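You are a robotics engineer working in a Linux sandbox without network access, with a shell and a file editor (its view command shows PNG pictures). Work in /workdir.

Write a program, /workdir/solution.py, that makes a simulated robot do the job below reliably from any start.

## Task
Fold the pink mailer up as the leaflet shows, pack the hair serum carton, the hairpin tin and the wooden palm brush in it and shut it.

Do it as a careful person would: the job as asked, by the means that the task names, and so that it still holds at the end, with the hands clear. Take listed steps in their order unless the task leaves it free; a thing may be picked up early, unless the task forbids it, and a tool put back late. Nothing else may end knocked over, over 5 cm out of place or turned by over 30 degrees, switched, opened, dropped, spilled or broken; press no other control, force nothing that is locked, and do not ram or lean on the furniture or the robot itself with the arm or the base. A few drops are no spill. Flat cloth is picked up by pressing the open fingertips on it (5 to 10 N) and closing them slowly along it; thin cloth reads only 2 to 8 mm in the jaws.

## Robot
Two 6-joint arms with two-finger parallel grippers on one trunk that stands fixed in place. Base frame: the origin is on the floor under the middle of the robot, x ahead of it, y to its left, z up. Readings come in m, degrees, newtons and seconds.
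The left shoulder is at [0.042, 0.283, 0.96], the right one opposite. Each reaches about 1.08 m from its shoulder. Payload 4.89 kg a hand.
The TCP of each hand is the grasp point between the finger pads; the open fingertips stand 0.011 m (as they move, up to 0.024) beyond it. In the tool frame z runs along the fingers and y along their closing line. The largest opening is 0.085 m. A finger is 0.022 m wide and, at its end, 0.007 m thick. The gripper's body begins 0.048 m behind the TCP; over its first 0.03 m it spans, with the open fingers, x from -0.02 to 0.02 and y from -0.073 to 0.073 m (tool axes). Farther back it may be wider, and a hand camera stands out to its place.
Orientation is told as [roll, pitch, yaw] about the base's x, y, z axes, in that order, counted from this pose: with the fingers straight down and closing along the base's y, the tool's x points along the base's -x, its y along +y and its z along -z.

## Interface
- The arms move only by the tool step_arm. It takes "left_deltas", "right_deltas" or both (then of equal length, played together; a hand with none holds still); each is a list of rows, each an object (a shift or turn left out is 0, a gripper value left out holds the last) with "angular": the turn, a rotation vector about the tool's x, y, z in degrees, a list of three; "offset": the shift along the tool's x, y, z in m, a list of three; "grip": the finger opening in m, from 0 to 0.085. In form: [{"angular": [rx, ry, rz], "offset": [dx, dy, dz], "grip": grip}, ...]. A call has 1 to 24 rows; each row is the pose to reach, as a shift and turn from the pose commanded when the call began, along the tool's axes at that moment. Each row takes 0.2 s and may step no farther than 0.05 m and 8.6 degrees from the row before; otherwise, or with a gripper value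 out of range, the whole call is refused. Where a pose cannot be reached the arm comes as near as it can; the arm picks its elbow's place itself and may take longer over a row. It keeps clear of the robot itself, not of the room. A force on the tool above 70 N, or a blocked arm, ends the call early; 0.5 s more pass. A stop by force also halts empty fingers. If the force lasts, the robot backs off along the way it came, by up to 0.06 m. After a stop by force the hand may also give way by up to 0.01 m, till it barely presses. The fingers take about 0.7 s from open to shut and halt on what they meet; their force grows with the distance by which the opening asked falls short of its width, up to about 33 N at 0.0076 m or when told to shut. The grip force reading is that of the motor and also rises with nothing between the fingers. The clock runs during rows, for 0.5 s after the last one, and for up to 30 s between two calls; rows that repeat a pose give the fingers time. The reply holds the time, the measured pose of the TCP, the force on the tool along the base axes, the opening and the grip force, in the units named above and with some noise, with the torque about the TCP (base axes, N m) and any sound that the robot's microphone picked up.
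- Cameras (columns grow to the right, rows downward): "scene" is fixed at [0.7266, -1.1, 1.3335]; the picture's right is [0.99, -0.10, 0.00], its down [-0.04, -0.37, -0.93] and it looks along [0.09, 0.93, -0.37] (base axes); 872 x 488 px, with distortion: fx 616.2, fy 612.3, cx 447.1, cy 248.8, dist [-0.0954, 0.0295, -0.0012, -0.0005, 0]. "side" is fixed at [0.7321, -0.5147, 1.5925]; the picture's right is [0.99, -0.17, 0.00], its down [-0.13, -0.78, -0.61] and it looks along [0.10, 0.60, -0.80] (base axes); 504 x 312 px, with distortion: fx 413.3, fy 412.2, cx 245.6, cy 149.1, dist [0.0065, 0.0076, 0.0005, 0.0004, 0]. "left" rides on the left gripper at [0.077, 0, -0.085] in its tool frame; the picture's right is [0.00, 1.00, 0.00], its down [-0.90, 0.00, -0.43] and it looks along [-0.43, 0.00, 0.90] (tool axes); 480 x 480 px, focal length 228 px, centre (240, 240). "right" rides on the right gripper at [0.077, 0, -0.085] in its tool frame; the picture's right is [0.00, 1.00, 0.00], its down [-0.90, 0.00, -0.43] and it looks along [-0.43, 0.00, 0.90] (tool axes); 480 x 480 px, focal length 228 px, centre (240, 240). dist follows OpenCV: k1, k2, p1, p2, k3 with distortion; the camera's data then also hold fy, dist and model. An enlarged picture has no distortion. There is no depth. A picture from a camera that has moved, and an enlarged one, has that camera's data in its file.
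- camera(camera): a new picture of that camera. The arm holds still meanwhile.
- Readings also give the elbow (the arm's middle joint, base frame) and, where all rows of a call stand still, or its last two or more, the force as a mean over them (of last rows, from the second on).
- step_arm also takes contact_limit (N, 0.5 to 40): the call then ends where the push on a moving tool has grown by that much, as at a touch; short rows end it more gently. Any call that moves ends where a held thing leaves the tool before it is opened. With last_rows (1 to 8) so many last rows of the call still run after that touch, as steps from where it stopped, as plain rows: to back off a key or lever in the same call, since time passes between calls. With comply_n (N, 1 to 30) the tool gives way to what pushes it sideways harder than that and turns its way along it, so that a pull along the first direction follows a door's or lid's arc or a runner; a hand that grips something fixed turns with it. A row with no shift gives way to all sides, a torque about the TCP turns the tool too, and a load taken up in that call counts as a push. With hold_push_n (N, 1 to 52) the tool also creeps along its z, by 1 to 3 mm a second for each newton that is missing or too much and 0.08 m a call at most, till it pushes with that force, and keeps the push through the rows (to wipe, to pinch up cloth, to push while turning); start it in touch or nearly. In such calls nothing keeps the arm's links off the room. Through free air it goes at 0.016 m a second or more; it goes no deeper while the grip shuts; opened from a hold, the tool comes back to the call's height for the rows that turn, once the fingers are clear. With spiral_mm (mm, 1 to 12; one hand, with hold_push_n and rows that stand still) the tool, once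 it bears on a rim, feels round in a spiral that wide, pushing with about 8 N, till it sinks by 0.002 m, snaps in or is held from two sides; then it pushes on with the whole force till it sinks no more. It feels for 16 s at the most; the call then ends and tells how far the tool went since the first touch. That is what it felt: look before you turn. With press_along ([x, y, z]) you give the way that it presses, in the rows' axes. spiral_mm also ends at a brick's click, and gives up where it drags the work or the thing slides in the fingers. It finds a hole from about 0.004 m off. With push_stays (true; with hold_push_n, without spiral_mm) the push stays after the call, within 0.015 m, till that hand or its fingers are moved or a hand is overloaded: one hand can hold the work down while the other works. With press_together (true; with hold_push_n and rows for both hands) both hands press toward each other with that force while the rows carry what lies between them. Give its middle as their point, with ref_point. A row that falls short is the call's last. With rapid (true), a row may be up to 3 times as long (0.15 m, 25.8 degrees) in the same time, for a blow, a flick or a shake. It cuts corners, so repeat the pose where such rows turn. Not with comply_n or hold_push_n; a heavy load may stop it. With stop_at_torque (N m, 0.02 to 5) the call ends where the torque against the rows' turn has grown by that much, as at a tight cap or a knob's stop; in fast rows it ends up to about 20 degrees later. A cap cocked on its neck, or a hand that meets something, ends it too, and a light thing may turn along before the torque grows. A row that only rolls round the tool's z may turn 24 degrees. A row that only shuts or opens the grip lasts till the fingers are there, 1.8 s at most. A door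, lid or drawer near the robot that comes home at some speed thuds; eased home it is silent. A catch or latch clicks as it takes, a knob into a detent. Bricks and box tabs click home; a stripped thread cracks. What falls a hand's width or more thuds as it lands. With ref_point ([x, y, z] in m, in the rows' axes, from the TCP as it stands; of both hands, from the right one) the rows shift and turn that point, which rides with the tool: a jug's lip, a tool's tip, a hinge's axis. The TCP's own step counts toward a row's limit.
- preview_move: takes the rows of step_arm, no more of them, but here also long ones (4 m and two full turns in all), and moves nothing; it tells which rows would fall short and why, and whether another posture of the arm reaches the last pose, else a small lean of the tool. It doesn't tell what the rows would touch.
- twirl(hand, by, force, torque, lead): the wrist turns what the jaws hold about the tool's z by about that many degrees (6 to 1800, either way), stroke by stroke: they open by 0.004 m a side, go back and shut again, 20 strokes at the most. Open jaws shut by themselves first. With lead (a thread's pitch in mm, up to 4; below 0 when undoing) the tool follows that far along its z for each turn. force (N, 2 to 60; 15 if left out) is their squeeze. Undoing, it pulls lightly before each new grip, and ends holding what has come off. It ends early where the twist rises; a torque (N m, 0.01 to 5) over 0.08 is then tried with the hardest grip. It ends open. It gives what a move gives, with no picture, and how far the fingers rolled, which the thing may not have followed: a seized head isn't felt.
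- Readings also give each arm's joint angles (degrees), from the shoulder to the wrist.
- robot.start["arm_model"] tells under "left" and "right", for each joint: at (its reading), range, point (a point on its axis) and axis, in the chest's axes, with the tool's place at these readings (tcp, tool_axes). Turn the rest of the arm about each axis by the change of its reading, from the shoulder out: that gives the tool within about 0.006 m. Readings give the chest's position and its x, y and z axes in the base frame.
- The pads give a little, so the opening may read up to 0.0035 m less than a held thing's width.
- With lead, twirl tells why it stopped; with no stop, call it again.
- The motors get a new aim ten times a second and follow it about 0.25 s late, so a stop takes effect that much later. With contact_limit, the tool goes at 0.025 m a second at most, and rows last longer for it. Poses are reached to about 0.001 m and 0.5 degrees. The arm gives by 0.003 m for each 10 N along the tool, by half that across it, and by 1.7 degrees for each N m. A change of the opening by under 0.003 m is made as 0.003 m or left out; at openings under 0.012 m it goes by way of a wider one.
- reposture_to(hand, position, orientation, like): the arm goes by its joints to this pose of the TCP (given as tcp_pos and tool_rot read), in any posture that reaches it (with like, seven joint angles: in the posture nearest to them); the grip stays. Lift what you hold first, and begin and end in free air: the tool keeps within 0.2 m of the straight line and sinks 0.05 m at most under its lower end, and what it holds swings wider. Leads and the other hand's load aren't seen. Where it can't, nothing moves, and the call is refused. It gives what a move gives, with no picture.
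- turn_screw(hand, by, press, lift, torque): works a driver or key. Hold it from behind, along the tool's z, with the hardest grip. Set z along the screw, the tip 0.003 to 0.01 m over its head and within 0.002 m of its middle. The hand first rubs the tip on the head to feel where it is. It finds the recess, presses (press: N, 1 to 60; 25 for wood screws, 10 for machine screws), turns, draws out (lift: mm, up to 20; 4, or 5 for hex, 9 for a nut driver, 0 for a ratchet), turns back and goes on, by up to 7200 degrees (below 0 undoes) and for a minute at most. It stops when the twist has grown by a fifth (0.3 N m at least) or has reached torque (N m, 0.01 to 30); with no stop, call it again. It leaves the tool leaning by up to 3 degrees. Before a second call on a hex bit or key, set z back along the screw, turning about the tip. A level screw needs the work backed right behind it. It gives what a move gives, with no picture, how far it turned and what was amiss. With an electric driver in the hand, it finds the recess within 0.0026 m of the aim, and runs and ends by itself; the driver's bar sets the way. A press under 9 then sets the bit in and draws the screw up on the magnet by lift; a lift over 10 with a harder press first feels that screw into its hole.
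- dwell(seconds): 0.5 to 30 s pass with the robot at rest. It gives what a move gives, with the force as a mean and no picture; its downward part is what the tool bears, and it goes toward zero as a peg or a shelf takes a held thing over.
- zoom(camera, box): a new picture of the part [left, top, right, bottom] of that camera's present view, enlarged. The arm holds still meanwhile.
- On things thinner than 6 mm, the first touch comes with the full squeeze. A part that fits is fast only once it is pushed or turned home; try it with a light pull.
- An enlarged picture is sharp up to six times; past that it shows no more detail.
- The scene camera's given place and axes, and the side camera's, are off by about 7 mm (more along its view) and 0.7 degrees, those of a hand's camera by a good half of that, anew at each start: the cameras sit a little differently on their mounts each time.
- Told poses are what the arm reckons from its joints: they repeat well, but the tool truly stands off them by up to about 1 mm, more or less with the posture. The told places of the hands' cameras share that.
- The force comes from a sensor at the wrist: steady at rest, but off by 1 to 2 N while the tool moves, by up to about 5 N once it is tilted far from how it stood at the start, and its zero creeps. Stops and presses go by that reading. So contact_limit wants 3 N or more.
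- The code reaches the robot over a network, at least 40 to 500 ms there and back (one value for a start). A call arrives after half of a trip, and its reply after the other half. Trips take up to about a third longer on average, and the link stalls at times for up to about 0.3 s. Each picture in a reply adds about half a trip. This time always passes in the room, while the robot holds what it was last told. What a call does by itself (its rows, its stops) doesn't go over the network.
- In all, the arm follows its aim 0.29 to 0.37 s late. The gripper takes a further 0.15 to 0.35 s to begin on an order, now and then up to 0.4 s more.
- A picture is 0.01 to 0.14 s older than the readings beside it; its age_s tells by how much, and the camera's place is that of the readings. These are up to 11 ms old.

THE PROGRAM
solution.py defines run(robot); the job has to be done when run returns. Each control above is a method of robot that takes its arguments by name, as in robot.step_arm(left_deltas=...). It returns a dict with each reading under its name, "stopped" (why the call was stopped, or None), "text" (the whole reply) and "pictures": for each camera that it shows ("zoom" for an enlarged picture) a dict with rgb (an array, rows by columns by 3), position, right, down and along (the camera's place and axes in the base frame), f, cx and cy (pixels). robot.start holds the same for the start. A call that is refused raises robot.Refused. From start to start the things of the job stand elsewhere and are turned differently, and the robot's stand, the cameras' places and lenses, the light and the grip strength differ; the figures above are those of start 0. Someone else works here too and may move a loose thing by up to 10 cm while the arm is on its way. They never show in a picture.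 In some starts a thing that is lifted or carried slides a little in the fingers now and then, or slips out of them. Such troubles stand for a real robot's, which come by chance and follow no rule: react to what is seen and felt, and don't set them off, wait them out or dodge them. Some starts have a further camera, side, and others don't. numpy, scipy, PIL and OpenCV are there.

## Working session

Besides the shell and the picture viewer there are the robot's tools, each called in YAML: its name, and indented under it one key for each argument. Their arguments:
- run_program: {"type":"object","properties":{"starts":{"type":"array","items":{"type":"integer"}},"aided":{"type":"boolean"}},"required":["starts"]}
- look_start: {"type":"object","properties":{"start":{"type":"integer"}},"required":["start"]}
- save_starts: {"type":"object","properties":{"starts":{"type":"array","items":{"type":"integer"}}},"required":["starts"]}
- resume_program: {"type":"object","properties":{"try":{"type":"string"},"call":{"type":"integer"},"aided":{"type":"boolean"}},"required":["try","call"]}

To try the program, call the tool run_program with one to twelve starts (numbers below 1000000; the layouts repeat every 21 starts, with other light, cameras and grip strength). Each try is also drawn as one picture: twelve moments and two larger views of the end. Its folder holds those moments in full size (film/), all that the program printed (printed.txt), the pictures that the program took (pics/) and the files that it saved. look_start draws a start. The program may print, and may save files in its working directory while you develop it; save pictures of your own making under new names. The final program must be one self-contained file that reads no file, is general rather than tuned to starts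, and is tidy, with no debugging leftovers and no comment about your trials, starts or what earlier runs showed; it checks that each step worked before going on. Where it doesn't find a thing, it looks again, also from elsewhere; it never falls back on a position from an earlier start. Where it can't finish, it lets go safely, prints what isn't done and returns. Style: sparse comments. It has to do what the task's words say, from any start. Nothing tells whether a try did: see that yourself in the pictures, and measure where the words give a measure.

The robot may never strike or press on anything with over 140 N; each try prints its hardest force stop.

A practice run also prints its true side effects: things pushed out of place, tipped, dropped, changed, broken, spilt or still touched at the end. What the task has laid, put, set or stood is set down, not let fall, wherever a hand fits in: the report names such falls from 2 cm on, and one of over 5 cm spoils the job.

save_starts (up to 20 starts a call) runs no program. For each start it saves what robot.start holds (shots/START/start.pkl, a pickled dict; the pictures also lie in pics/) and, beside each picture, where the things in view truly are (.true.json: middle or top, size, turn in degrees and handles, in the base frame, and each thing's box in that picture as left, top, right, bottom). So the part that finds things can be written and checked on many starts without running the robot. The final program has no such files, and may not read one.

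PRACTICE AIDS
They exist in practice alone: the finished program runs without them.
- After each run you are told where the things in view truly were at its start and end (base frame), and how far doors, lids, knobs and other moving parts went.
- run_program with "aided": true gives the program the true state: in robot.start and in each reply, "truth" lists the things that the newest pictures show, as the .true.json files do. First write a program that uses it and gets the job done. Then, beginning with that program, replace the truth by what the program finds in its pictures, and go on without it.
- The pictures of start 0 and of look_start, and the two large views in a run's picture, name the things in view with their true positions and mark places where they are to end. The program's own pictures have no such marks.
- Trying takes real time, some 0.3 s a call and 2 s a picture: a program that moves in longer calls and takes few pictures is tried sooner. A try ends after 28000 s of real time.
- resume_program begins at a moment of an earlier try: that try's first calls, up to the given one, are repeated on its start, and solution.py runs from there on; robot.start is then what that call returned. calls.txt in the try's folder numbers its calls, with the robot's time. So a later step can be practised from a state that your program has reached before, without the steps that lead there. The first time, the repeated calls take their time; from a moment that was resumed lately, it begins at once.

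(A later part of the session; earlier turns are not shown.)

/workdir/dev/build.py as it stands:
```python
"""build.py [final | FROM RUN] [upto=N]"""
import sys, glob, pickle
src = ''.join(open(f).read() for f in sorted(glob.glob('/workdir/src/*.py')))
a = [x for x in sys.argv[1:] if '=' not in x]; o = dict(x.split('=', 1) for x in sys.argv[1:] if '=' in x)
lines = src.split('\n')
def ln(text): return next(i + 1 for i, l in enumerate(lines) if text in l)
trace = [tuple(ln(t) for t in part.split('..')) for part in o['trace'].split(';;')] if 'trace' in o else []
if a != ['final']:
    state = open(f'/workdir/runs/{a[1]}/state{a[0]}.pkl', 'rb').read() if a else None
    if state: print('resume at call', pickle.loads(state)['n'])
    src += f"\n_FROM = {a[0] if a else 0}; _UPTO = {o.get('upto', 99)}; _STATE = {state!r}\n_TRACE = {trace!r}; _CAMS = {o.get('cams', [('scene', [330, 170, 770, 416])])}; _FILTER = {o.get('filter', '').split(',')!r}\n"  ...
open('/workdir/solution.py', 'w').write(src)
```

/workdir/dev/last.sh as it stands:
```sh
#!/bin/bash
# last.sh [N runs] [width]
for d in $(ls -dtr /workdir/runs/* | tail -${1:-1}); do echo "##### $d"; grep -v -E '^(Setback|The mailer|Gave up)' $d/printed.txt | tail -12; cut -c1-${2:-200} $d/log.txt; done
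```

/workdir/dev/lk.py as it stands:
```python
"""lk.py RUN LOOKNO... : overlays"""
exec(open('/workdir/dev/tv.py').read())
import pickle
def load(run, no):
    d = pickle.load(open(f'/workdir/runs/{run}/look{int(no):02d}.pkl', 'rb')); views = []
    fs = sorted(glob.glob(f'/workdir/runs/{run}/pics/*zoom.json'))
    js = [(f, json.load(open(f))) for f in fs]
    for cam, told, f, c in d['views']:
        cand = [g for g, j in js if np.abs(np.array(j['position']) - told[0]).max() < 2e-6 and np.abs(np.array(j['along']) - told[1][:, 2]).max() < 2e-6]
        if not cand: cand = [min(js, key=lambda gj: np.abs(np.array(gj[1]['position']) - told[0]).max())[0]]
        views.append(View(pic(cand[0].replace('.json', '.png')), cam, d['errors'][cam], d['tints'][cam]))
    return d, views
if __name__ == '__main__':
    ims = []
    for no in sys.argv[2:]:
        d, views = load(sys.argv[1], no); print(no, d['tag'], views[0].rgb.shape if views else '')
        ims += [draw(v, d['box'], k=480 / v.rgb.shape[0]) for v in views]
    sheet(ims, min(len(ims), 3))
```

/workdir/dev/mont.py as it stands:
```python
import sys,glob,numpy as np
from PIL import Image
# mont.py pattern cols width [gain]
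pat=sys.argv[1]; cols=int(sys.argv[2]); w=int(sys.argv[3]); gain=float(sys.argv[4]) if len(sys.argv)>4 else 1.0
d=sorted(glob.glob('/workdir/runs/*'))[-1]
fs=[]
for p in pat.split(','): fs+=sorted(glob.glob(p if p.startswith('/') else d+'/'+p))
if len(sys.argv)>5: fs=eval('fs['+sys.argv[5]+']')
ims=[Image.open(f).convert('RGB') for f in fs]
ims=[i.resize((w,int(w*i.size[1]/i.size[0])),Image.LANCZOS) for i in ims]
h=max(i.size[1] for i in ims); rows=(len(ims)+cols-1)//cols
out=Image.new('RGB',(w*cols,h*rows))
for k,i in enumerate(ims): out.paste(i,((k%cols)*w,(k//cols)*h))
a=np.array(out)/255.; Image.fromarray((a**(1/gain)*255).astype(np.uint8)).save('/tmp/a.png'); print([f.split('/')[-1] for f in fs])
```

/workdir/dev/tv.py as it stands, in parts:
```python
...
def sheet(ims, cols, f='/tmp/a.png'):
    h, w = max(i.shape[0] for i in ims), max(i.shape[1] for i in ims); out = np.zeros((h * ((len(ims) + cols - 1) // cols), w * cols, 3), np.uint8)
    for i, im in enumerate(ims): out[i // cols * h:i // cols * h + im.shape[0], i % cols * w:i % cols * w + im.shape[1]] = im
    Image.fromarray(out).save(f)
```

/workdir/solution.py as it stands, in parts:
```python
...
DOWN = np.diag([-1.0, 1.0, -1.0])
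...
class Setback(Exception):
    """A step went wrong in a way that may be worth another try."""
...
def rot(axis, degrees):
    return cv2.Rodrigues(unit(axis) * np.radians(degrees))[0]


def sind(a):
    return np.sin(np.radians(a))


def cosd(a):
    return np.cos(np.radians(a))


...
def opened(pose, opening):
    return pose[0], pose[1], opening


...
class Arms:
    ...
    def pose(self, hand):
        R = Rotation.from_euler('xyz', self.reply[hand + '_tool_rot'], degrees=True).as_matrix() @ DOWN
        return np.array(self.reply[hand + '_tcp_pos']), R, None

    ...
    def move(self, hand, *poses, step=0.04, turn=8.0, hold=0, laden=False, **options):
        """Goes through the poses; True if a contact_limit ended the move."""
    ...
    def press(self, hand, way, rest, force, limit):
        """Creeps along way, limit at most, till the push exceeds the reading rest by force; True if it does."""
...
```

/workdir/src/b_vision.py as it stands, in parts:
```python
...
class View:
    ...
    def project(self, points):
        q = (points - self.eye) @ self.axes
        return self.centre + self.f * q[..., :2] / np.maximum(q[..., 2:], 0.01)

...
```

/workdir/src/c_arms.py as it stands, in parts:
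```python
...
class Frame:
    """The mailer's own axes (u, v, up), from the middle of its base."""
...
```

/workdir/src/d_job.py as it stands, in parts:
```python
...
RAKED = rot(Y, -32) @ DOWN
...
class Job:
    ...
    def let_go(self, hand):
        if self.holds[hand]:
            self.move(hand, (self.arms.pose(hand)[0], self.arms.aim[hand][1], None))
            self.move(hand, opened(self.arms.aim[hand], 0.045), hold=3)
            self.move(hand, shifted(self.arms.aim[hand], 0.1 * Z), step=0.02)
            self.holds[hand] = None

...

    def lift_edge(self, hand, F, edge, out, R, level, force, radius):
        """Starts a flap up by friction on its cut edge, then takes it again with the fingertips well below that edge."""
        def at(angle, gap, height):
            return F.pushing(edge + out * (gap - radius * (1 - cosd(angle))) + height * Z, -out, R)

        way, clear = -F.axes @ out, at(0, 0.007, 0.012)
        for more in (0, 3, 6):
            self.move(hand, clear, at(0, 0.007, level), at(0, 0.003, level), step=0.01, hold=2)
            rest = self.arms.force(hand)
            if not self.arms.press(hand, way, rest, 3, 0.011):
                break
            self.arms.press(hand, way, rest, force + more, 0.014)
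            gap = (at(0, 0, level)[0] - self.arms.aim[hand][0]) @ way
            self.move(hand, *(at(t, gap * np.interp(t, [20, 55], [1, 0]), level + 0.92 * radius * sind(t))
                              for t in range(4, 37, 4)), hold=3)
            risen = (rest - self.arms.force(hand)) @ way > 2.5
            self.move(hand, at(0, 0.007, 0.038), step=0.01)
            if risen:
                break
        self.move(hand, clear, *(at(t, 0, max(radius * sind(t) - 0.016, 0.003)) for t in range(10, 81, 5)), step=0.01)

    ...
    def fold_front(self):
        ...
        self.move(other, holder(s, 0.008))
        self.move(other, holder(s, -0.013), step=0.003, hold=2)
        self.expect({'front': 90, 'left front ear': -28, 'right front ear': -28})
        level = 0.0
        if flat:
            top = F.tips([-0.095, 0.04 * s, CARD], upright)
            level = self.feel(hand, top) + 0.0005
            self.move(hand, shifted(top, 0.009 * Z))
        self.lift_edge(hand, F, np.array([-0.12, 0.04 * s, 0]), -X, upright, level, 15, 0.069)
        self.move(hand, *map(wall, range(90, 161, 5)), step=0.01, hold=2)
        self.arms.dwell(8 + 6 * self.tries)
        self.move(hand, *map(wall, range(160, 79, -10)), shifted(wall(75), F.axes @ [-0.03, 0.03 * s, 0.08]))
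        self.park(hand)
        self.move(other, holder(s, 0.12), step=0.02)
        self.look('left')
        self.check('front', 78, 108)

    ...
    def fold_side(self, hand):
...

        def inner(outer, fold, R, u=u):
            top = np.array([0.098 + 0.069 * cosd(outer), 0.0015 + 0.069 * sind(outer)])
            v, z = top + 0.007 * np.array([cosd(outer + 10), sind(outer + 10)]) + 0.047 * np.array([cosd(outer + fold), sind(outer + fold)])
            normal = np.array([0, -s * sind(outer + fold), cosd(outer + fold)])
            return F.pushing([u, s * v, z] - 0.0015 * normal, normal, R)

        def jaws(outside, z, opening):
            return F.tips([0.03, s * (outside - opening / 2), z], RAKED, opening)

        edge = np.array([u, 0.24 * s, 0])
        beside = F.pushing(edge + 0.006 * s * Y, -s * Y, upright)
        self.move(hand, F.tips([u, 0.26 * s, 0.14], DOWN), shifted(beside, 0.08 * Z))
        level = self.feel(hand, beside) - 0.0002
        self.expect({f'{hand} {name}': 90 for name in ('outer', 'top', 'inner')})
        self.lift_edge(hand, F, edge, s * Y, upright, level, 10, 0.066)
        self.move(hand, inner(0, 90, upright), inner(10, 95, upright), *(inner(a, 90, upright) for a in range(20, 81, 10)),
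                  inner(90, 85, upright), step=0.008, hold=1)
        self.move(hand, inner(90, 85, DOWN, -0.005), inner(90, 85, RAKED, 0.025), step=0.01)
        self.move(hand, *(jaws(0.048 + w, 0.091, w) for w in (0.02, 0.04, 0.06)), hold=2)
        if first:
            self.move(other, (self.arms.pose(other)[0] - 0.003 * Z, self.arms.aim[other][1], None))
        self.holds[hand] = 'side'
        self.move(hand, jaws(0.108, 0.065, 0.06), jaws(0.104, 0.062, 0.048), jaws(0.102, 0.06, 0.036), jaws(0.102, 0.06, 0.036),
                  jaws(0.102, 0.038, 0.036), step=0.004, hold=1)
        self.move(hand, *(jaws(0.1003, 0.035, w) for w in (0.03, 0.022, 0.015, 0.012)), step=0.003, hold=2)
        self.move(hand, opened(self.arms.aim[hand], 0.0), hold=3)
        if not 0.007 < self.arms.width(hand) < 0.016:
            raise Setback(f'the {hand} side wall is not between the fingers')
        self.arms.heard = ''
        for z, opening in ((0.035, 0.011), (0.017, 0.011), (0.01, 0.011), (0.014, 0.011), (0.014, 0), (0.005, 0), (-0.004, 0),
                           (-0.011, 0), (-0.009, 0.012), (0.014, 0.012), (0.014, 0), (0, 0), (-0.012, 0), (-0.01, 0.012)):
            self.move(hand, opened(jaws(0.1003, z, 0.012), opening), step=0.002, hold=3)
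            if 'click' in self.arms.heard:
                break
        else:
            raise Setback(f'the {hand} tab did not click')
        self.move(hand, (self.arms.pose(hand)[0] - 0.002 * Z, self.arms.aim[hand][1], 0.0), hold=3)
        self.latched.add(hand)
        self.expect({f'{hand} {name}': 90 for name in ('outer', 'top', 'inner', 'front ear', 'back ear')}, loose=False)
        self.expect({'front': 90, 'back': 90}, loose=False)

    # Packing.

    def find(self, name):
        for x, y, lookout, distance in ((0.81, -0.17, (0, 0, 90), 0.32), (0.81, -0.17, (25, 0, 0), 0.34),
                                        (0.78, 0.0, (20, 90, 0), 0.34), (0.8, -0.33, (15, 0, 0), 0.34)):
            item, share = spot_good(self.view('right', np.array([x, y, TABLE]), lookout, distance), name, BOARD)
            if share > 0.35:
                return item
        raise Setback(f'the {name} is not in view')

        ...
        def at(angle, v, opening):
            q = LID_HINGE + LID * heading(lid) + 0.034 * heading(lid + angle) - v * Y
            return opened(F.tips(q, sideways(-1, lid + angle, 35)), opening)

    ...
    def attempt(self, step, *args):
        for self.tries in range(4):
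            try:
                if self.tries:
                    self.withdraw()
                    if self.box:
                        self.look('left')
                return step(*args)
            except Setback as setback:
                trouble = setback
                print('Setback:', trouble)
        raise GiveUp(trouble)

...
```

```bash
cd /workdir; dev/last.sh 1 200 | sed 's/lbe=[^ ]* lfe=[^ ]* //'; d=$(ls -dt runs/* | head -1); cd $d; python3 ../../dev/mont.py 'pics/*zoom.png' 4 380 1.5 22:30 2>&1 | tail -1
```

```text
##### /workdir/runs/036_start5
== 5 fold_side right call 123 t=300
  [143] look r (0.707,0.212,1) ag=0.86/2 d=(0.9,2.1,0.0) fr=94/93 ba=92/92 li=-36/-36 lfe=90/90 lbe=92/90 rfe=92/88 rbe=86/85
   [160] fold_side:861 r F=[1 2 1] w=30.7 z=53.2   | ba=91.4 rbe=90.1 rfe=90.1 ri=140.2 ro=90.4 rt=11.3 m=[708. 213. 741.]
   [163] fold_side:861 r F=[2 3 1] w=25.0 z=53.6   | ba=91.4 rbe=90.2 rfe=90.2 ri=135.1 ro=90.4 rt=24.1 m=[708. 212. 742.]
   [166] fold_side:861 r F=[1 2 0] w=17.3 z=53.7   | ba=91.3 rbe=90.2 rfe=90.2 ri=128.3 ro=90.4 rt=40.2 m=[708. 212. 742.]
   [169] fold_side:861 r F=[1 2 0] w=14.1 z=53.6   | ba=91.3 rbe=90.2 rfe=90.2 ri=125.3 ro=90.4 rt=47.9 m=[708. 212. 742.]
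   [172] fold_side:862 r F=[ 1 -3  0] w=9.3 z=53.3   | ba=91.3 rbe=89.9 rfe=89.9 ri=121.9 ro=90.4 rt=57.5 m=[708. 213. 742.]
   [175] fold_side:868 r F=[1 2 0] w=12.5 z=53.6   | ba=91.3 rbe=90.1 rfe=90.1 ri=123.4 ro=90.4 rt=51.7 m=[708. 213. 742.]
   [178] fold_side:868 r F=[0 0 1] w=12.2 z=41.2 stopped in row 8 (right hand): the held thing left the tool; the comma  | ba=91.3 rbe=90.1 rfe=90.1 ri=122.0 ro=90.4 rt=54.5 m=[708. 
   [181] fold_side:868 r F=[0 1 2] w=11.5 z=40.7   | ba=91.3 rbe=90.1 rfe=90.1 ri=121.4 ro=90.4 rt=55.7 m=[708. 212. 741.]
   [184] fold_side:868 r F=[0 0 5] w=11.5 z=40.3   | ba=91.3 rbe=90.0 rfe=90.0 ri=120.8 ro=90.4 rt=56.4 m=[708. 212. 741.]
   [187] fold_side:868 r F=[ 0 -1 15] w=11.5 z=38.6   | ba=91.2 rbe=89.5 rfe=89.5 ri=110.5 ro=89.9 rt=67.3 m=[708. 212. 742.]
   [190] fold_side:868 r F=[1 1 8] w=11.5 z=38.4   | ba=91.2 rbe=89.5 rfe=89.5 ri=109.2 ro=89.9 rt=68.8 m=[708. 212. 742.]
   [193] fold_side:868 r F=[2 2 8] w=9.3 z=38.6   | ba=91.2 rbe=89.5 rfe=89.5 ri=111.6 ro=90.0 rt=68.4 m=[708. 213. 742.]
   [196] fold_side:868 r F=[-2 -2 23] w=9.3 z=38.5   | ba=91.2 rbe=89.5 rfe=89.5 ri=112.0 ro=90.0 rt=68.0 m=[708. 213. 742.]
   [199] fold_side:868 r F=[-2 -4 38] w=9.3 z=38.4   | ba=91.2 rbe=89.5 rfe=89.5 ri=111.8 ro=90.0 rt=68.2 m=[708. 213. 742.]
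   [202] fold_side:868 r F=[-5 -7 50] w=9.3 z=38.2   | ba=91.2 rbe=89.5 rfe=89.5 ri=111.0 ro=90.0 rt=69.1 m=[708. 213. 742.]
   [205] fold_side:868 r F=[-5 -6 46] w=12.2 z=37.3   | ba=91.2 rbe=89.5 rfe=89.5 ri=108.8 ro=89.8 rt=70.1 m=[709. 213. 742.]
   [208] fold_side:868 r F=[1 0 8] w=12.5 z=38.6   | ba=91.2 rbe=89.5 rfe=89.5 ri=109.0 ro=89.9 rt=69.1 m=[709. 213. 741.]
   [211] fold_side:868 r F=[ 1 -1  9] w=9.3 z=38.7   | ba=91.2 rbe=89.5 rfe=89.5 ri=111.3 ro=90.0 rt=68.7 m=[709. 213. 742.]
   [214] fold_side:868 r F=[-3 -5 31] w=9.3 z=38.6   | ba=91.2 rbe=89.5 rfe=89.5 ri=111.6 ro=90.0 rt=68.5 m=[709. 213. 742.]
   [217] fold_side:868 r F=[-6 -9 52] w=9.3 z=38.4   | ba=91.2 rbe=89.5 rfe=89.5 ri=110.8 ro=90.0 rt=69.2 m=[709. 213. 742.]
   [220] fold_side:868 r F=[-4 -5 47] w=12.2 z=37.2   | ba=91.2 rbe=89.5 rfe=89.5 ri=107.7 ro=89.8 rt=71.4 m=[709. 213. 742.]
>>> Setback: the right tab did not click
>>> Gave up (the right tab did not click). Not done: the right side, the left side, packing the carton, packing the tin, packing the brush, the left wing, the tuck, the right wing, shutting the lid
['225_zoom.png', '226_zoom.png', '229_zoom.png', '230_zoom.png', '232_zoom.png', '233_zoom.png', '235_zoom.png', '236_zoom.png']
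```

```bash
cd /workdir; python3 - <<'EOF'
p='src/d_job.py'; s=open(p).read()
s=s.replace("level, force, radius):","level, force, radius, until):")
s=s.replace("for t in range(4, 37, 4)), hold=3)","for t in range(4, 49, 4)), hold=3)")
s=s.replace("@ way > 2.5\n            self.move(hand, at(0, 0.007, 0.038), step=0.01)","@ way > 2\n            self.move(hand, at(0, 0.007, 0.046), step=0.01)")
s=s.replace("max(radius * sind(t) - 0.016, 0.003)) for t in range(10, 81, 5))","max(radius * sind(t) - 0.014, 0.003)) for t in range(10, until + 1, 5))")
s=s.replace("upright, level, 15, 0.069)","upright, level, 16, 0.069, 80)")
s=s.replace("upright, level, 10, 0.066)","upright, level, 9, 0.069, 60)")
s=s.replace("def inner(outer, fold, R, u=u):","def inner(outer, fold, r, R, u=u):")
s=s.replace("+ 0.047 * np.array([cosd(outer + fold)","+ r * np.array([cosd(outer + fold)")
a=s.index("        self.move(hand, inner(0, 90, upright)"); b=s.index("        self.move(hand, *(jaws(0.048 + w")
s=s[:a]+'''        # Pushed from below, with its folds still open, the strip rises as a whole.
        sweep = [(0, 60, 0.042, 20), (0, 60, 0.035, 35), *((a, 60, 0.032, 35) for a in range(10, 61, 10)),
                 (70, 60, 0.032, 25), (80, 62, 0.034, 15), (90, 65, 0.038, 5), (90, 85, 0.047, 0)]
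        self.move(hand, *(inner(*shape, rot(X, -s * tilt) @ upright) for *shape, tilt in sweep), step=0.008, hold=1)
        self.move(hand, inner(90, 85, 0.047, DOWN, -0.005), inner(90, 85, 0.047, RAKED, 0.025), step=0.01)
'''+s[b:]
a=s.index("        self.arms.heard = ''"); b=s.index("        self.latched.add(hand)")
s=s[:a]+'''        self.move(hand, opened(self.arms.aim[hand], 0.013), hold=3)
        self.move(hand, opened(jaws(0.1003, 0.019, 0.012), None), step=0.003, hold=2)
        self.latch(hand)
'''+s[b:]
s=s.replace("    # Packing.\n",'''    def latch(self, hand):
        """The palm bears on the wall's top while the fingers work the tab over its slot."""
        self.arms.heard, rest = '', self.arms.force(hand)
        for force in (22, 32, 42, 50):
            self.arms.press(hand, -Z, rest, force, 0.02)
            for opening in (0.01, 0.0, 0.013):
                self.move(hand, opened(self.arms.aim[hand], opening), hold=3)
                if 'click' in self.arms.heard:
                    self.move(hand, (self.arms.pose(hand)[0] - 0.002 * Z, self.arms.aim[hand][1], 0.0), hold=3)
                    return
        raise Setback(f'the {hand} tab did not click')

    # Packing.
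''')
open(p,'w').write(s)
EOF
sed -i 's/if .click. in self.arms.heard/if "click" in self.arms.heard/' /dev/null; python3 dev/dry.py 9 | tail -8
python3 dev/build.py 5 033_start5 upto=6 "trace=self.arms.press(hand, -Z, rest, force, 0.02)..self.move(hand, opened(self.arms.aim[hand], opening), hold=3)" "filter= o, t, i" "cams=[('right',[0,0,480,480]),('left',[0,0,480,480])]"; sed -i 's/for self.tries in range(4)/for self.tries in range(1)/' solution.py
```

```text
time 460
resume at call 122sed: couldn't edit /dev/null: not a regular file
```

resume_program:
  try: "033_start5"
  call: 122
  aided: true

```text
start 5: the program ran to its end; ended at 465 s after 117 calls; force stops 0; side effects: none; picture: runs/037_start5/film.png
truly, at the start (base frame, m): pink mailer middle [0.743, 0.19, 0.741], turned -75.0 degrees; hair serum carton middle [0.782, -0.166, 0.757], turned -102.0 degrees; pink mailer inside top [0.747, 0.191, 0.743], turned -75.0 degrees; hairpin tin middle [0.698, -0.155, 0.756], turned -95.0 degrees; wooden palm brush middle [0.866, -0.177, 0.757], turned -92.0 degrees; pink mailer left front ear middle [0.63, 0.281, 0.741], turned to -0.0 degrees (shut 90.0, open 0.0); pink mailer front wall middle [0.66, 0.167, 0.741], turned to -0.0 degrees (shut 90.0, open 0.0); goods board middle [0.782, -0.166, 0.744], turned -98.0 degrees; pink mailer left outer wall middle [0.708, 0.318, 0.741], turned to -0.0 degrees (shut 90.0, open 0.0); pink mailer left wall top middle [0.698, 0.355, 0.741], turned to -0.0 degrees (shut 90.0, open 0.0); pink mailer right front ear middle [0.692, 0.054, 0.741], turned to -0.0 degrees (shut 90.0, open 0.0); pink mailer left inner wall middle [0.688, 0.391, 0.741], turned to -0.0 degrees (shut 90.0,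 open 0.0); pink mailer left back ear middle [0.793, 0.326, 0.741], turned to 0.0 degrees (shut 90.0, open 0.0); pink mailer back wall middle [0.826, 0.213, 0.741], turned to -0.0 degrees (shut 90.0, open 0.0); pink mailer right outer wall middle [0.778, 0.062, 0.741], turned to -0.0 degrees (shut 90.0, open 0.0); pink mailer right wall top middle [0.788, 0.025, 0.741], turned to -0.0 degrees (shut 90.0, open 0.0)
truly, at the end (base frame, m): pink mailer middle [0.711, 0.22, 0.741], turned -86.0 degrees; hair serum carton middle [0.782, -0.166, 0.757], turned -102.0 degrees; pink mailer inside top [0.715, 0.22, 0.743], turned -86.0 degrees; hairpin tin middle [0.698, -0.155, 0.756], turned -95.0 degrees; wooden palm brush middle [0.866, -0.177, 0.757], turned -92.0 degrees; pink mailer left front ear middle [0.676, 0.313, 0.774], turned to 88.7 degrees (shut 90.0, open 0.0); pink mailer left inner wall middle [0.698, 0.427, 0.743], turned to 0.8 degrees (shut 90.0, open 0.0); pink mailer left wall top middle [0.7, 0.39, 0.742], turned to 1.0 degrees (shut 90.0, open 0.0); pink mailer left outer wall middle [0.702, 0.352, 0.742], turned to 0.4 degrees (shut 90.0, open 0.0); pink mailer left lid wing middle [0.795, 0.337, 0.847], turned to 0.1 degrees (shut 90.0, open 0.0); pink mailer left back ear middle [0.737, 0.319, 0.777], turned to 82.4 degrees (shut 90.0, open 0.0); pink mailer front wall middle [0.66, 0.217, 0.776], turned to 90.8 degrees (shut 90.0, open 0.0); pink mailer lid middle [0.802, 0.225, 0.848], turned to -35.7 degrees (shut 90.0, open 0.0); pink mailer back wall middle [0.765, 0.223, 0.776], turned to 84.2 degrees (shut 90.0, open 0.0); goods board middle [0.782, -0.166, 0.744], turned -98.0 degrees; pink mailer tuck flap middle [0.855, 0.229, 0.908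], turned to -0.0 degrees (shut 90.0, open 0.0)
truly, parts that move: pink mailer left front ear turns from 90 (shut) to 0 (open) degrees: -0 at the start, -0 to 91.1 on the way, 88.7 at the end; pink mailer front wall turns from 90 (shut) to 0 (open) degrees: -0 at the start, -0 to 92.7 on the way, 90.8 at the end; pink mailer left outer wall turns from 90 (shut) to 0 (open) degrees: -0 at the start, -0 to 0.4 on the way, 0.4 at the end; pink mailer left wall top turns from 90 (shut) to 0 (open) degrees: -0 at the start, -0.1 to 1 on the way, 1 at the end; pink mailer right front ear turns from 90 (shut) to 0 (open) degrees: -0 at the start, -0 to 90.3 on the way, 88.1 at the end; pink mailer left inner wall turns from 90 (shut) to 0 (open) degrees: -0 at the start, -0 to 0.8 on the way, 0.8 at the end; pink mailer left back ear turns from 90 (shut) to 0 (open) degrees: 0 at the start, 0 to 91 on the way, 82.4 at the end; pink mailer back wall turns from 90 (shut) to 0 (open) degrees: -0 at the start, -0 to 92.7 on the way, 84.2 at the end
Setback: the right tab did not click
Gave up (the right tab did not click). Not done: the right side, the left side, packing the carton, packing the tin, packing the brush, the left wing, the tuck, the right wing, shutting the lid
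```

```bash
cd /workdir; dev/last.sh 1 200 | sed 's/lbe=[^ ]* lfe=[^ ]* //'; d=$(ls -dt runs/* | head -1); grep -E 'lift_edge|fold_side' $d/all.txt | cut -c4-70
```

```text
##### /workdir/runs/037_start5
== 5 fold_side right call 123 t=300
  [142] look r (0.707,0.212,1) ag=0.86/2 d=(0.0,2.0,0.0) fr=94/93 ba=91/92 li=-36/-36 lfe=90/90 lbe=94/90 rfe=91/88 rbe=86/85
   [163] latch:878 r F=[ 0  2 12] w=13.1 z=39.9   | lo=0.1 lt=-0.0 ri=121.6 ro=90.3 rt=53.7 m=[708. 212. 741.]
   [166] latch:878 r F=[-3  0 18] w=13.4 z=38.8   | lo=0.1 lt=-0.0 ri=112.9 ro=89.9 rt=62.8 m=[708. 212. 741.]
   [169] latch:878 r F=[-4 -1 24] w=14.1 z=38.2   | lo=0.1 lt=-0.0 ri=105.5 ro=89.7 rt=70.2 m=[708. 212. 741.]
   [172] latch:878 r F=[-1  0 26] w=13.4 z=38.0   | lo=0.1 lt=-0.0 ri=105.5 ro=89.7 rt=70.3 m=[708. 212. 741.]
   [175] latch:878 r F=[-1  0 30] w=13.4 z=37.9   | lo=0.1 lt=-0.0 ri=105.4 ro=89.7 rt=70.4 m=[708. 212. 741.]
   [178] latch:880 r F=[-2 -1 30] w=13.4 z=37.8   | lo=0.1 lt=-0.0 ri=106.0 ro=89.7 rt=70.1 m=[708. 212. 741.]
   [181] latch:880 r F=[-4 -7 30] w=9.6 z=37.7   | lo=0.1 lt=-0.0 ri=110.7 ro=90.0 rt=69.3 m=[708. 212. 741.]
   [184] latch:880 r F=[ 0 -1  2] w=13.1 z=38.8   | lo=0.1 lt=-0.0 ri=110.5 ro=90.0 rt=67.4 m=[708. 212. 741.]
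   [187] latch:878 r F=[-3 -7 35] w=13.1 z=37.3   | lo=0.1 lt=-0.0 ri=106.8 ro=89.9 rt=69.8 m=[708. 212. 741.]
   [190] latch:878 r F=[-4 -8 38] w=13.1 z=37.2   | lo=0.1 lt=-0.0 ri=106.1 ro=89.8 rt=70.5 m=[708. 212. 741.]
   [193] latch:880 r F=[-4 -9 40] w=12.8 z=37.3   | lo=0.1 lt=-0.0 ri=106.8 ro=89.8 rt=70.0 m=[708. 212. 741.]
   [196] latch:880 r F=[-2 -6 42] w=10.9 z=37.2   | lo=0.1 lt=-0.0 ri=109.2 ro=89.9 rt=69.6 m=[708. 212. 741.]
   [199] latch:880 r F=[1 0 2] w=12.8 z=38.5   | lo=0.1 lt=-0.0 ri=110.7 ro=90.0 rt=67.5 m=[708. 213. 741.]
   [202] latch:878 r F=[-2 -7 45] w=12.8 z=37.1   | lo=0.1 lt=-0.0 ri=106.7 ro=89.8 rt=70.4 m=[708. 213. 741.]
   [205] latch:878 r F=[-3 -7 48] w=12.8 z=37.0   | lo=0.1 lt=-0.0 ri=106.1 ro=89.7 rt=71.0 m=[708. 213. 741.]
   [208] latch:878 r F=[-1 -6 51] w=12.8 z=36.8   | lo=0.1 lt=-0.0 ri=105.9 ro=89.7 rt=71.1 m=[708. 213. 741.]
   [211] latch:880 r F=[-1 -5 51] w=12.5 z=36.8   | lo=0.1 lt=-0.0 ri=106.8 ro=89.8 rt=70.3 m=[708. 213. 741.]
   [214] latch:880 r F=[-4 -6 52] w=11.5 z=36.8   | lo=0.1 lt=-0.0 ri=108.0 ro=89.8 rt=70.1 m=[708. 213. 741.]
   [217] latch:880 r F=[ 0 -1  2] w=12.8 z=38.0   | lo=0.1 lt=-0.0 ri=110.3 ro=89.9 rt=67.3 m=[708. 213. 741.]
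   [220] latch:878 r F=[-2 -6 59] w=12.8 z=36.7   | lo=0.1 lt=-0.1 ri=106.4 ro=89.7 rt=70.9 m=[708. 213. 741.]
   [223] latch:880 r F=[ 0 -5 60] w=12.2 z=36.7   | lo=0.1 lt=-0.1 ri=107.0 ro=89.8 rt=70.4 m=[708. 213. 741.]
   [226] latch:880 r F=[-1 -8 58] w=11.5 z=36.7   | lo=0.1 lt=-0.1 ri=107.9 ro=89.8 rt=70.1 m=[708. 213. 741.]
   [229] latch:880 r F=[-1  0  2] w=13.4 z=38.2   | lo=0.1 lt=-0.1 ri=109.8 ro=89.9 rt=66.6 m=[709. 213. 741.]
>>> Setback: the right tab did not click
>>> Gave up (the right tab did not click). Not done: the right side, the left side, packing the carton, packing the tin, packing the brush, the left wing, the tuck, the right wing, shutting the lid
[132] fold_side:831 l F=[-2 -1  7] w=2.9 z=51.6  
[133] fold_side:831 l F=[-4 -1 13] w=2.9 z=51.3  
[134] fold_side:831 l F=[-9  0 18] w=2.9 z=48.8  
[135] fold_side:831 l F=[-9 -1 17] w=3.2 z=46.1  
[136] fold_side:831 l F=[-8 -1 17] w=3.2 z=43.6  
[137] fold_side:831 l F=[-8 -1 17] w=3.2 z=41.5  
[138] fold_side:831 l F=[-10  -1  20] w=3.2 z=40.1  
[143] fold_side:848 r F=[1 0 0] w=0.0 z=103.2  
[146] lift_edge:688 r F=[ 2 -2  2] w=0.0 z=24.0  
[147] lift_edge:690 r F=[ 0 -7  2] w=0.0 z=24.1  
[148] lift_edge:692 r F=[  0 -11   2] w=0.0 z=23.8  
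[149] lift_edge:692 r F=[  1 -13   3] w=0.0 z=23.9  
[150] lift_edge:694 r F=[ 0 -9  7] w=0.0 z=73.0  
[151] lift_edge:697 r F=[1 0 0] w=0.0 z=69.0  
[152] lift_edge:700 r F=[ 1 -2  0] w=0.0 z=68.9  
[153] fold_side:855 r F=[ 2 -1  0] w=0.0 z=119.0  
[154] fold_side:855 r F=[ 1 -1  2] w=0.0 z=106.7  
[155] fold_side:856 r F=[0 0 1] w=0.0 z=108.9  
[156] fold_side:857 r F=[0 1 1] w=60.2 z=106.0  
[157] fold_side:859 l F=[-3 -1  7] w=3.2 z=38.3  
[158] fold_side:861 r F=[1 0 2] w=36.5 z=56.1  
[159] fold_side:863 r F=[1 2 1] w=14.7 z=54.0  
[160] fold_side:864 r F=[ 1 -4  0] w=9.3 z=53.6  
[161] fold_side:867 r F=[0 1 1] w=13.4 z=53.9  
[162] fold_side:868 r F=[-1  1  6] w=13.1 z=40.7  
```

```bash
cd /workdir; grep -h -n -E "latch|click" runs/02*/printed.txt runs/02*/log.txt 2>/dev/null | cut -c1-220 | head -20; cat dev/rect.py | head -30; ls runs/033_start5/pics | head -20
```

```text
19:[94]  |r F=[ 0 -3 37] e=20,1d  heard: click 
39:[144]  |l F=[-5  3 45] e=21,1d  heard: click 
import sys,json,numpy as np,cv2
from PIL import Image
def load(f):
    d=json.load(open(f.replace('.png','.json'))); d['rgb']=np.array(Image.open(f).convert('RGB')); return d
def project(c,P):
    Q=(P-np.array(c['position']))@np.array([c['right'],c['down'],c['along']]).T
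    x,y=Q[...,0]/Q[...,2],Q[...,1]/Q[...,2]
    if c.get('dist') is not None:
        k1,k2,p1,p2,k3=c['dist']; r2=x*x+y*y; g=1+k1*r2+k2*r2**2+k3*r2**3
        x,y=x*g+2*p1*x*y+p2*(r2+2*x*x),y*g+p1*(r2+2*y*y)+2*p2*x*y
    return np.stack([c['cx']+c['f']*x,c['cy']+c.get('fy',c['f'])*y],-1)
def ortho(c,cen,yaw,u0,u1,v0,v1,res,z):
    a=np.radians(yaw); U=np.array([np.cos(a),np.sin(a),0]); V=np.array([-np.sin(a),np.cos(a),0])
    us=np.arange(u1,u0,-res); vs=np.arange(v1,v0,-res)
    P=np.array([cen[0],cen[1],z])+us[:,None,None]*U+vs[None,:,None]*V
    q=project(c,P).astype(np.float32)-0.5
    return cv2.remap(c['rgb'],q[...,0],q[...,1],cv2.INTER_CUBIC)
000_left.json
000_left.png
000_right.json
000_right.png
000_scene.json
000_scene.png
000_side.json
000_side.png
003_zoom.json
003_zoom.png
006_zoom.json
006_zoom.png
009_zoom.json
009_zoom.png
011_zoom.json
011_zoom.png
015_zoom.json
015_zoom.png
018_zoom.json
018_zoom.png
```

```bash
cd /workdir; cat > /tmp/o.py <<'EOF'
import sys; sys.argv=['x']
exec(open('/workdir/dev/lk.py').read().split("if __name__")[0])
d, views = load('033_start5', 1)
b=d['box']; F=Frame(b['x'],b['y'],b['yaw']); ims=[]
for v,s in ((views[3],1),(views[7],-1)):
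    us=np.arange(0.08,-0.08,-0.00025); vs=s*np.arange(0.07,0.26,0.00025)
    P=F.origin+ (np.stack(np.broadcast_arrays(us[:,None],vs[None,:],0.003),-1))@F.axes.T
    q=v.project(P).astype(np.float32)-0.5
    im=cv2.remap(v.rgb,q[...,0],q[...,1],cv2.INTER_CUBIC); im=np.clip(im*1.4,0,255).astype(np.uint8).copy()
    for k in range(70,260,10): cv2.line(im,((k-70)*4,0),((k-70)*4,12),(255,255,255),1); cv2.putText(im,str(k),((k-70)*4-10,25),0,0.35,(0,0,0))
    for k in range(-80,80,10): cv2.line(im,(0,(80-k)*4),(12,(80-k)*4),(255,255,255),1); cv2.putText(im,str(k),(14,(80-k)*4+4),0,0.35,(0,0,0))
    ims.append(im)
sheet(ims,2)
EOF
python3 /tmp/o.py
```

```text
(no output)
```

View /tmp/a.png

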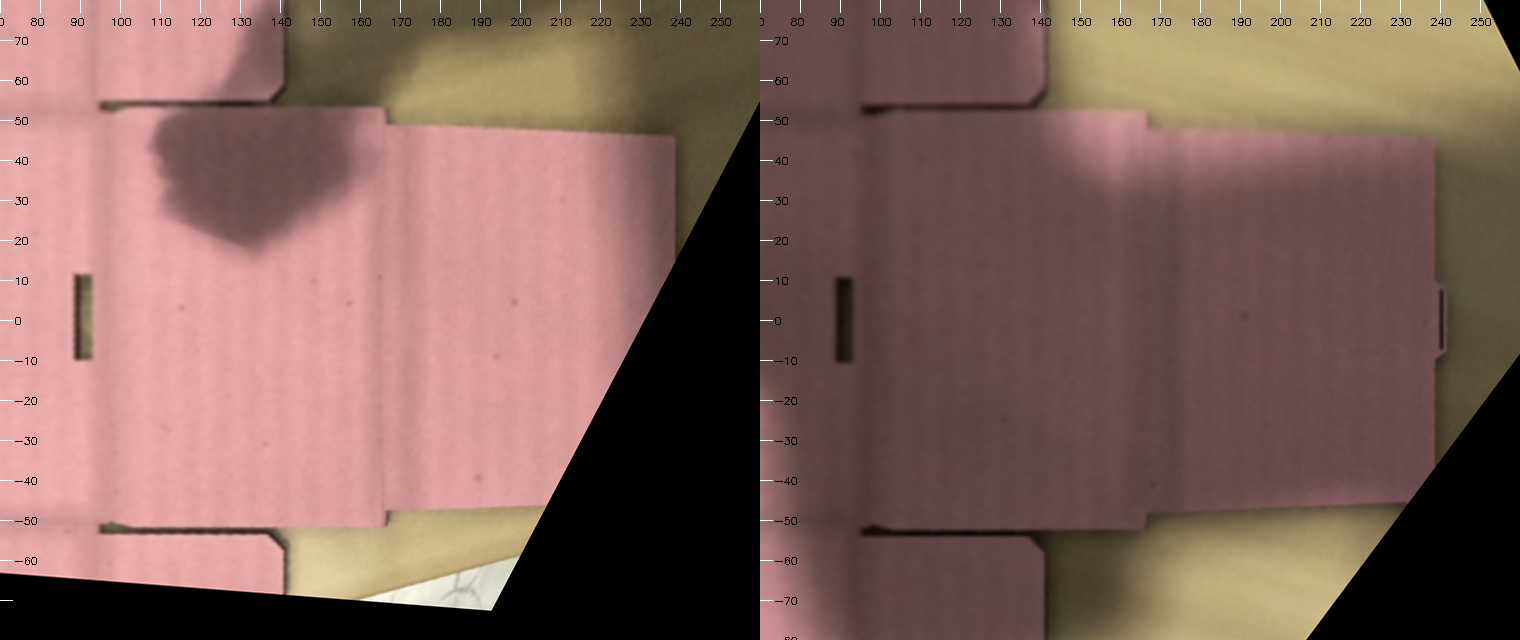

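```bash
cd /workdir; python3 - <<'EOF'
p='src/d_job.py'; s=open(p).read()
a=s.index("    def latch(self"); b=s.index("    # Packing.")
s=s[:a]+'''    def latch(self, hand):
        """The fingers, just snug, keep the tab over its slot while the palm bears on the wall's top."""
        self.arms.heard, rest, start = '', self.arms.force(hand), self.arms.aim[hand]
        for opening in (0.0093, 0.0085, 0.01):
            self.move(hand, opened(start, None), step=0.004)
            for width in (0.0, opening):
                self.move(hand, opened(start, width), hold=3)
            for force in (20, 30, 40, 48):
                self.arms.press(hand, -Z, rest, force, 0.02)
                if 'click' in self.arms.heard:
                    self.move(hand, (self.arms.pose(hand)[0] - 0.002 * Z, start[1], 0.0), hold=3)
                    return
        raise Setback(f'the {hand} tab did not click')

'''+s[b:]
open(p,'w').write(s)
EOF
python3 dev/build.py 5 033_start5 upto=6 "trace=self.move(hand, opened(start, width)..self.arms.press(hand, -Z, rest, force, 0.02)" "filter= o, t, i" "cams=[('right',[0,0,480,480]),('left',[0,0,480,480])]"; sed -i 's/for self.tries in range(4)/for self.tries in range(1)/' solution.py
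```

```text
resume at call 122
```

resume_program:
  try: "033_start5"
  call: 122
  aided: true

```text
start 5: the program ran to its end; ended at 533 s after 148 calls; force stops 0; side effects: none; picture: runs/038_start5/film.png
truly, at the start (base frame, m): pink mailer middle [0.743, 0.19, 0.741], turned -75.0 degrees; hair serum carton middle [0.782, -0.166, 0.757], turned -102.0 degrees; pink mailer inside top [0.747, 0.191, 0.743], turned -75.0 degrees; hairpin tin middle [0.698, -0.155, 0.756], turned -95.0 degrees; wooden palm brush middle [0.866, -0.177, 0.757], turned -92.0 degrees; pink mailer left front ear middle [0.63, 0.281, 0.741], turned to -0.0 degrees (shut 90.0, open 0.0); pink mailer front wall middle [0.66, 0.167, 0.741], turned to -0.0 degrees (shut 90.0, open 0.0); goods board middle [0.782, -0.166, 0.744], turned -98.0 degrees; pink mailer left outer wall middle [0.708, 0.318, 0.741], turned to -0.0 degrees (shut 90.0, open 0.0); pink mailer left wall top middle [0.698, 0.355, 0.741], turned to -0.0 degrees (shut 90.0, open 0.0); pink mailer right front ear middle [0.692, 0.054, 0.741], turned to -0.0 degrees (shut 90.0, open 0.0); pink mailer left inner wall middle [0.688, 0.391, 0.741], turned to -0.0 degrees (shut 90.0, open 0.0); pink mailer left back ear middle [0.793, 0.326, 0.741], turned to 0.0 degrees (shut 90.0, open 0.0); pink mailer back wall middle [0.826, 0.213, 0.741], turned to -0.0 degrees (shut 90.0, open 0.0); pink mailer right outer wall middle [0.778, 0.062, 0.741], turned to -0.0 degrees (shut 90.0, open 0.0); pink mailer right wall top middle [0.788, 0.025, 0.741], turned to -0.0 degrees (shut 90.0, open 0.0)
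truly, at the end (base frame, m): pink mailer middle [0.707, 0.212, 0.741], turned -89.0 degrees; hair serum carton middle [0.782, -0.166, 0.757], turned -102.0 degrees; pink mailer inside top [0.711, 0.212, 0.743], turned -89.0 degrees; hairpin tin middle [0.698, -0.155, 0.756], turned -95.0 degrees; wooden palm brush middle [0.866, -0.177, 0.757], turned -92.0 degrees; pink mailer left wall top middle [0.705, 0.307, 0.81], turned to 91.3 degrees (shut 90.0, open 0.0); pink mailer left front ear middle [0.677, 0.307, 0.774], turned to 89.5 degrees (shut 90.0, open 0.0); pink mailer left outer wall middle [0.705, 0.311, 0.776], turned to 89.6 degrees (shut 90.0, open 0.0); pink mailer left inner wall middle [0.705, 0.304, 0.777], turned to 88.1 degrees (shut 90.0, open 0.0); pink mailer left lid wing middle [0.785, 0.326, 0.851], turned to 0.1 degrees (shut 90.0, open 0.0); pink mailer left back ear middle [0.734, 0.308, 0.775], turned to 89.5 degrees (shut 90.0, open 0.0); pink mailer front wall middle [0.656, 0.211, 0.776], turned to 90.7 degrees (shut 90.0, open 0.0); pink mailer lid middle [0.787, 0.214, 0.851], turned to -35.6 degrees (shut 90.0, open 0.0); pink mailer tuck flap middle [0.834, 0.215, 0.917], turned to -0.0 degrees (shut 90.0, open 0.0); pink mailer back wall middle [0.758, 0.213, 0.776], turned to 90.1 degrees (shut 90.0, open 0.0); goods board middle [0.782, -0.166, 0.744], turned -98.0 degrees
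truly, parts that move: pink mailer left front ear turns from 90 (shut) to 0 (open) degrees: -0 at the start, -0 to 91 on the way, 89.5 at the end; pink mailer front wall turns from 90 (shut) to 0 (open) degrees: -0 at the start, -0 to 92.7 on the way, 90.7 at the end; pink mailer left outer wall turns from 90 (shut) to 0 (open) degrees: -0 at the start, -0.1 to 90.4 on the way, 89.6 at the end; pink mailer left wall top turns from 90 (shut) to 0 (open) degrees: -0 at the start, -0.1 to 92.4 on the way, 91.3 at the end; pink mailer right front ear turns from 90 (shut) to 0 (open) degrees: -0 at the start, -0 to 90.4 on the way, 89.5 at the end; pink mailer left inner wall turns from 90 (shut) to 0 (open) degrees: -0 at the start, -0.1 to 132.6 on the way, 88.1 at the end; pink mailer left back ear turns from 90 (shut) to 0 (open) degrees: 0 at the start, 0 to 90.9 on the way, 89.5 at the end; pink mailer back wall turns from 90 (shut) to 0 (open) degrees: -0 at the start, -0 to 92.7 on the way, 90.1 at the end
Gave up (dev stop). Not done: packing the carton, packing the tin, packing the brush, the left wing, the tuck, the right wing, shutting the lid
```

```bash
cd /workdir; dev/last.sh 1 200 | sed 's/lbe=[^ ]* lfe=[^ ]* //; s/lo=0.[0-9] lt=-*0.[0-9] //'
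```

```text
##### /workdir/runs/038_start5
== 5 fold_side right call 123 t=300
  [143] look r (0.707,0.212,1) ag=0.87/2 d=(0.5,2.0,0.1) fr=94/93 ba=92/92 li=-36/-36 lfe=90/90 lbe=92/90 rfe=91/88 rbe=87/85
   [165] latch:880 r F=[-2 -4  7] w=9.3 z=40.2   | ri=121.5 ro=90.4 rt=58.0 m=[708. 212. 741.]
   [168] latch:880 r F=[0 2 2] w=9.9 z=40.0   | ri=120.6 ro=90.4 rt=58.1 m=[708. 212. 741.]
   [171] latch:882 r F=[-3 -4 11] w=9.9 z=39.6   | ri=119.5 ro=90.4 rt=59.5 m=[708. 212. 741.]
   [174] latch:882 r F=[-1 -4 18] w=9.6 z=38.8   | ri=115.6 ro=90.2 rt=63.7 m=[708. 212. 741.]
   [177] latch:882 r F=[-2 -5 22] w=9.9 z=38.1   | ri=111.5 ro=90.0 rt=67.9 m=[708. 212. 741.]
   [180] latch:882 r F=[-2 -5 26] w=9.9 z=38.0   | ri=110.4 ro=90.0 rt=68.7 m=[708. 212. 741.]
   [183] latch:882 r F=[-2 -6 32] w=10.2 z=37.8   | ri=109.7 ro=89.9 rt=69.4 m=[708. 212. 741.]
   [186] latch:882 r F=[-3 -6 35] w=9.9 z=37.7   | ri=109.3 ro=89.9 rt=69.8 m=[708. 212. 741.]
   [189] latch:882 r F=[-3 -7 39] w=9.9 z=37.6   | ri=109.0 ro=89.9 rt=70.1 m=[708. 212. 741.]
   [192] latch:882 r F=[-4 -8 44] w=9.9 z=37.4   | ri=108.6 ro=89.9 rt=70.4 m=[708. 212. 741.]
   [195] latch:882 r F=[-4 -8 47] w=9.9 z=37.3   | ri=108.4 ro=89.9 rt=70.7 m=[708. 212. 741.]
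   [198] latch:882 r F=[-1 -5 50] w=9.9 z=37.2   | ri=108.1 ro=89.8 rt=71.0 m=[708. 212. 741.]
   [201] latch:882 r F=[-1 -6 54] w=9.9 z=37.0   | ri=107.9 ro=89.8 rt=71.2 m=[708. 212. 741.]
   [204] latch:882 r F=[-3 -5 54] w=10.2 z=34.8  heard: click | ri=85.2 ro=89.7 rt=95.2 m=[708. 212. 741.]
   [204] latch:882 r F=[-3 -5 54] w=10.2 z=34.8  heard: click | ri=85.2 ro=89.7 rt=95.2 m=[708. 212. 741.]
== 6 fold_side left call 207 t=425
  [214] look l (0.708,0.212,2) ag=0.84/2 d=(1.1,-0.6,0.0) li=-33/-36 lfe=91/89 lbe=88/83
   [235] latch:880 l F=[-2  0  3] w=9.3 z=41.2   | li=121.1 lo=90.4 lt=58.4 ri=86.0 ro=89.9 rt=94.4 m=[708. 214. 742.]
   [238] latch:880 l F=[-1 -2  1] w=10.2 z=41.4   | li=120.5 lo=90.4 lt=58.3 ri=86.0 ro=90.0 rt=94.4 m=[708. 214. 742.]
   [241] latch:882 l F=[-1  1 10] w=9.9 z=40.2   | li=119.3 lo=90.4 lt=59.7 ri=86.0 ro=89.9 rt=94.4 m=[707. 214. 742.]
   [244] latch:882 l F=[-2  1 16] w=9.9 z=39.2   | li=106.3 lo=89.9 lt=73.3 ri=86.0 ro=89.9 rt=94.4 m=[707. 213. 741.]
   [247] latch:882 l F=[-3  1 21] w=9.9 z=37.6  heard: click | li=96.3 lo=89.7 lt=83.7 ri=86.0 ro=89.9 rt=94.4 m=[707. 213. 741.]
   [247] latch:882 l F=[-3  1 21] w=9.9 z=37.6  heard: click | li=96.3 lo=89.7 lt=83.7 ri=86.0 ro=89.9 rt=94.4 m=[707. 213. 741.]
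   [250] latch:882 l F=[-2 -1  2] w=9.6 z=37.2 stopped in row 3 (left hand): the held thing left the tool; the comman  | li=92.4 lo=89.7 lt=87.9 ri=86.0 ro=89.9 rt=94.4 m=[708. 213. 741.]
   [253] latch:882 l F=[ 1 -2 25] w=9.6 z=37.4   | li=91.6 lo=89.6 lt=88.8 ri=86.0 ro=89.8 rt=94.4 m=[708. 213. 741.]
   [256] latch:882 l F=[ 2 -1 25] w=9.6 z=37.3   | li=91.1 lo=89.6 lt=89.3 ri=86.0 ro=89.8 rt=94.4 m=[707. 213. 741.]
   [259] latch:882 l F=[ 0 -2 29] w=9.6 z=37.0   | li=88.5 lo=89.6 lt=91.9 ri=86.0 ro=89.8 rt=94.4 m=[707. 213. 741.]
>>> Gave up (dev stop). Not done: packing the carton, packing the tin, packing the brush, the left wing, the tuck, the right wing, shutting the lid
```

```bash
cd /workdir; python3 - <<'EOF'
p='src/d_job.py'; s=open(p).read()
s=s.replace('''        self.move(hand, opened(self.arms.aim[hand], 0.013), hold=3)
        self.move(hand, opened(jaws(0.1003, 0.019''','''        self.let_go(other)
        self.move(hand, opened(self.arms.aim[hand], 0.013), hold=3)
        self.move(hand, opened(jaws(0.1003, 0.019''')
open(p,'w').write(s)
EOF
python3 dev/build.py 5 033_start5 upto=6 "trace=self.move(hand, opened(start, width)..self.arms.press(hand, -Z, rest, force, 0.02)" "filter= o, t, i,front,back" "cams=[('right',[0,0,480,480]),('left',[0,0,480,480])]"; sed -i 's/for self.tries in range(4)/for self.tries in range(1)/' solution.py
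```

```text
resume at call 122
```

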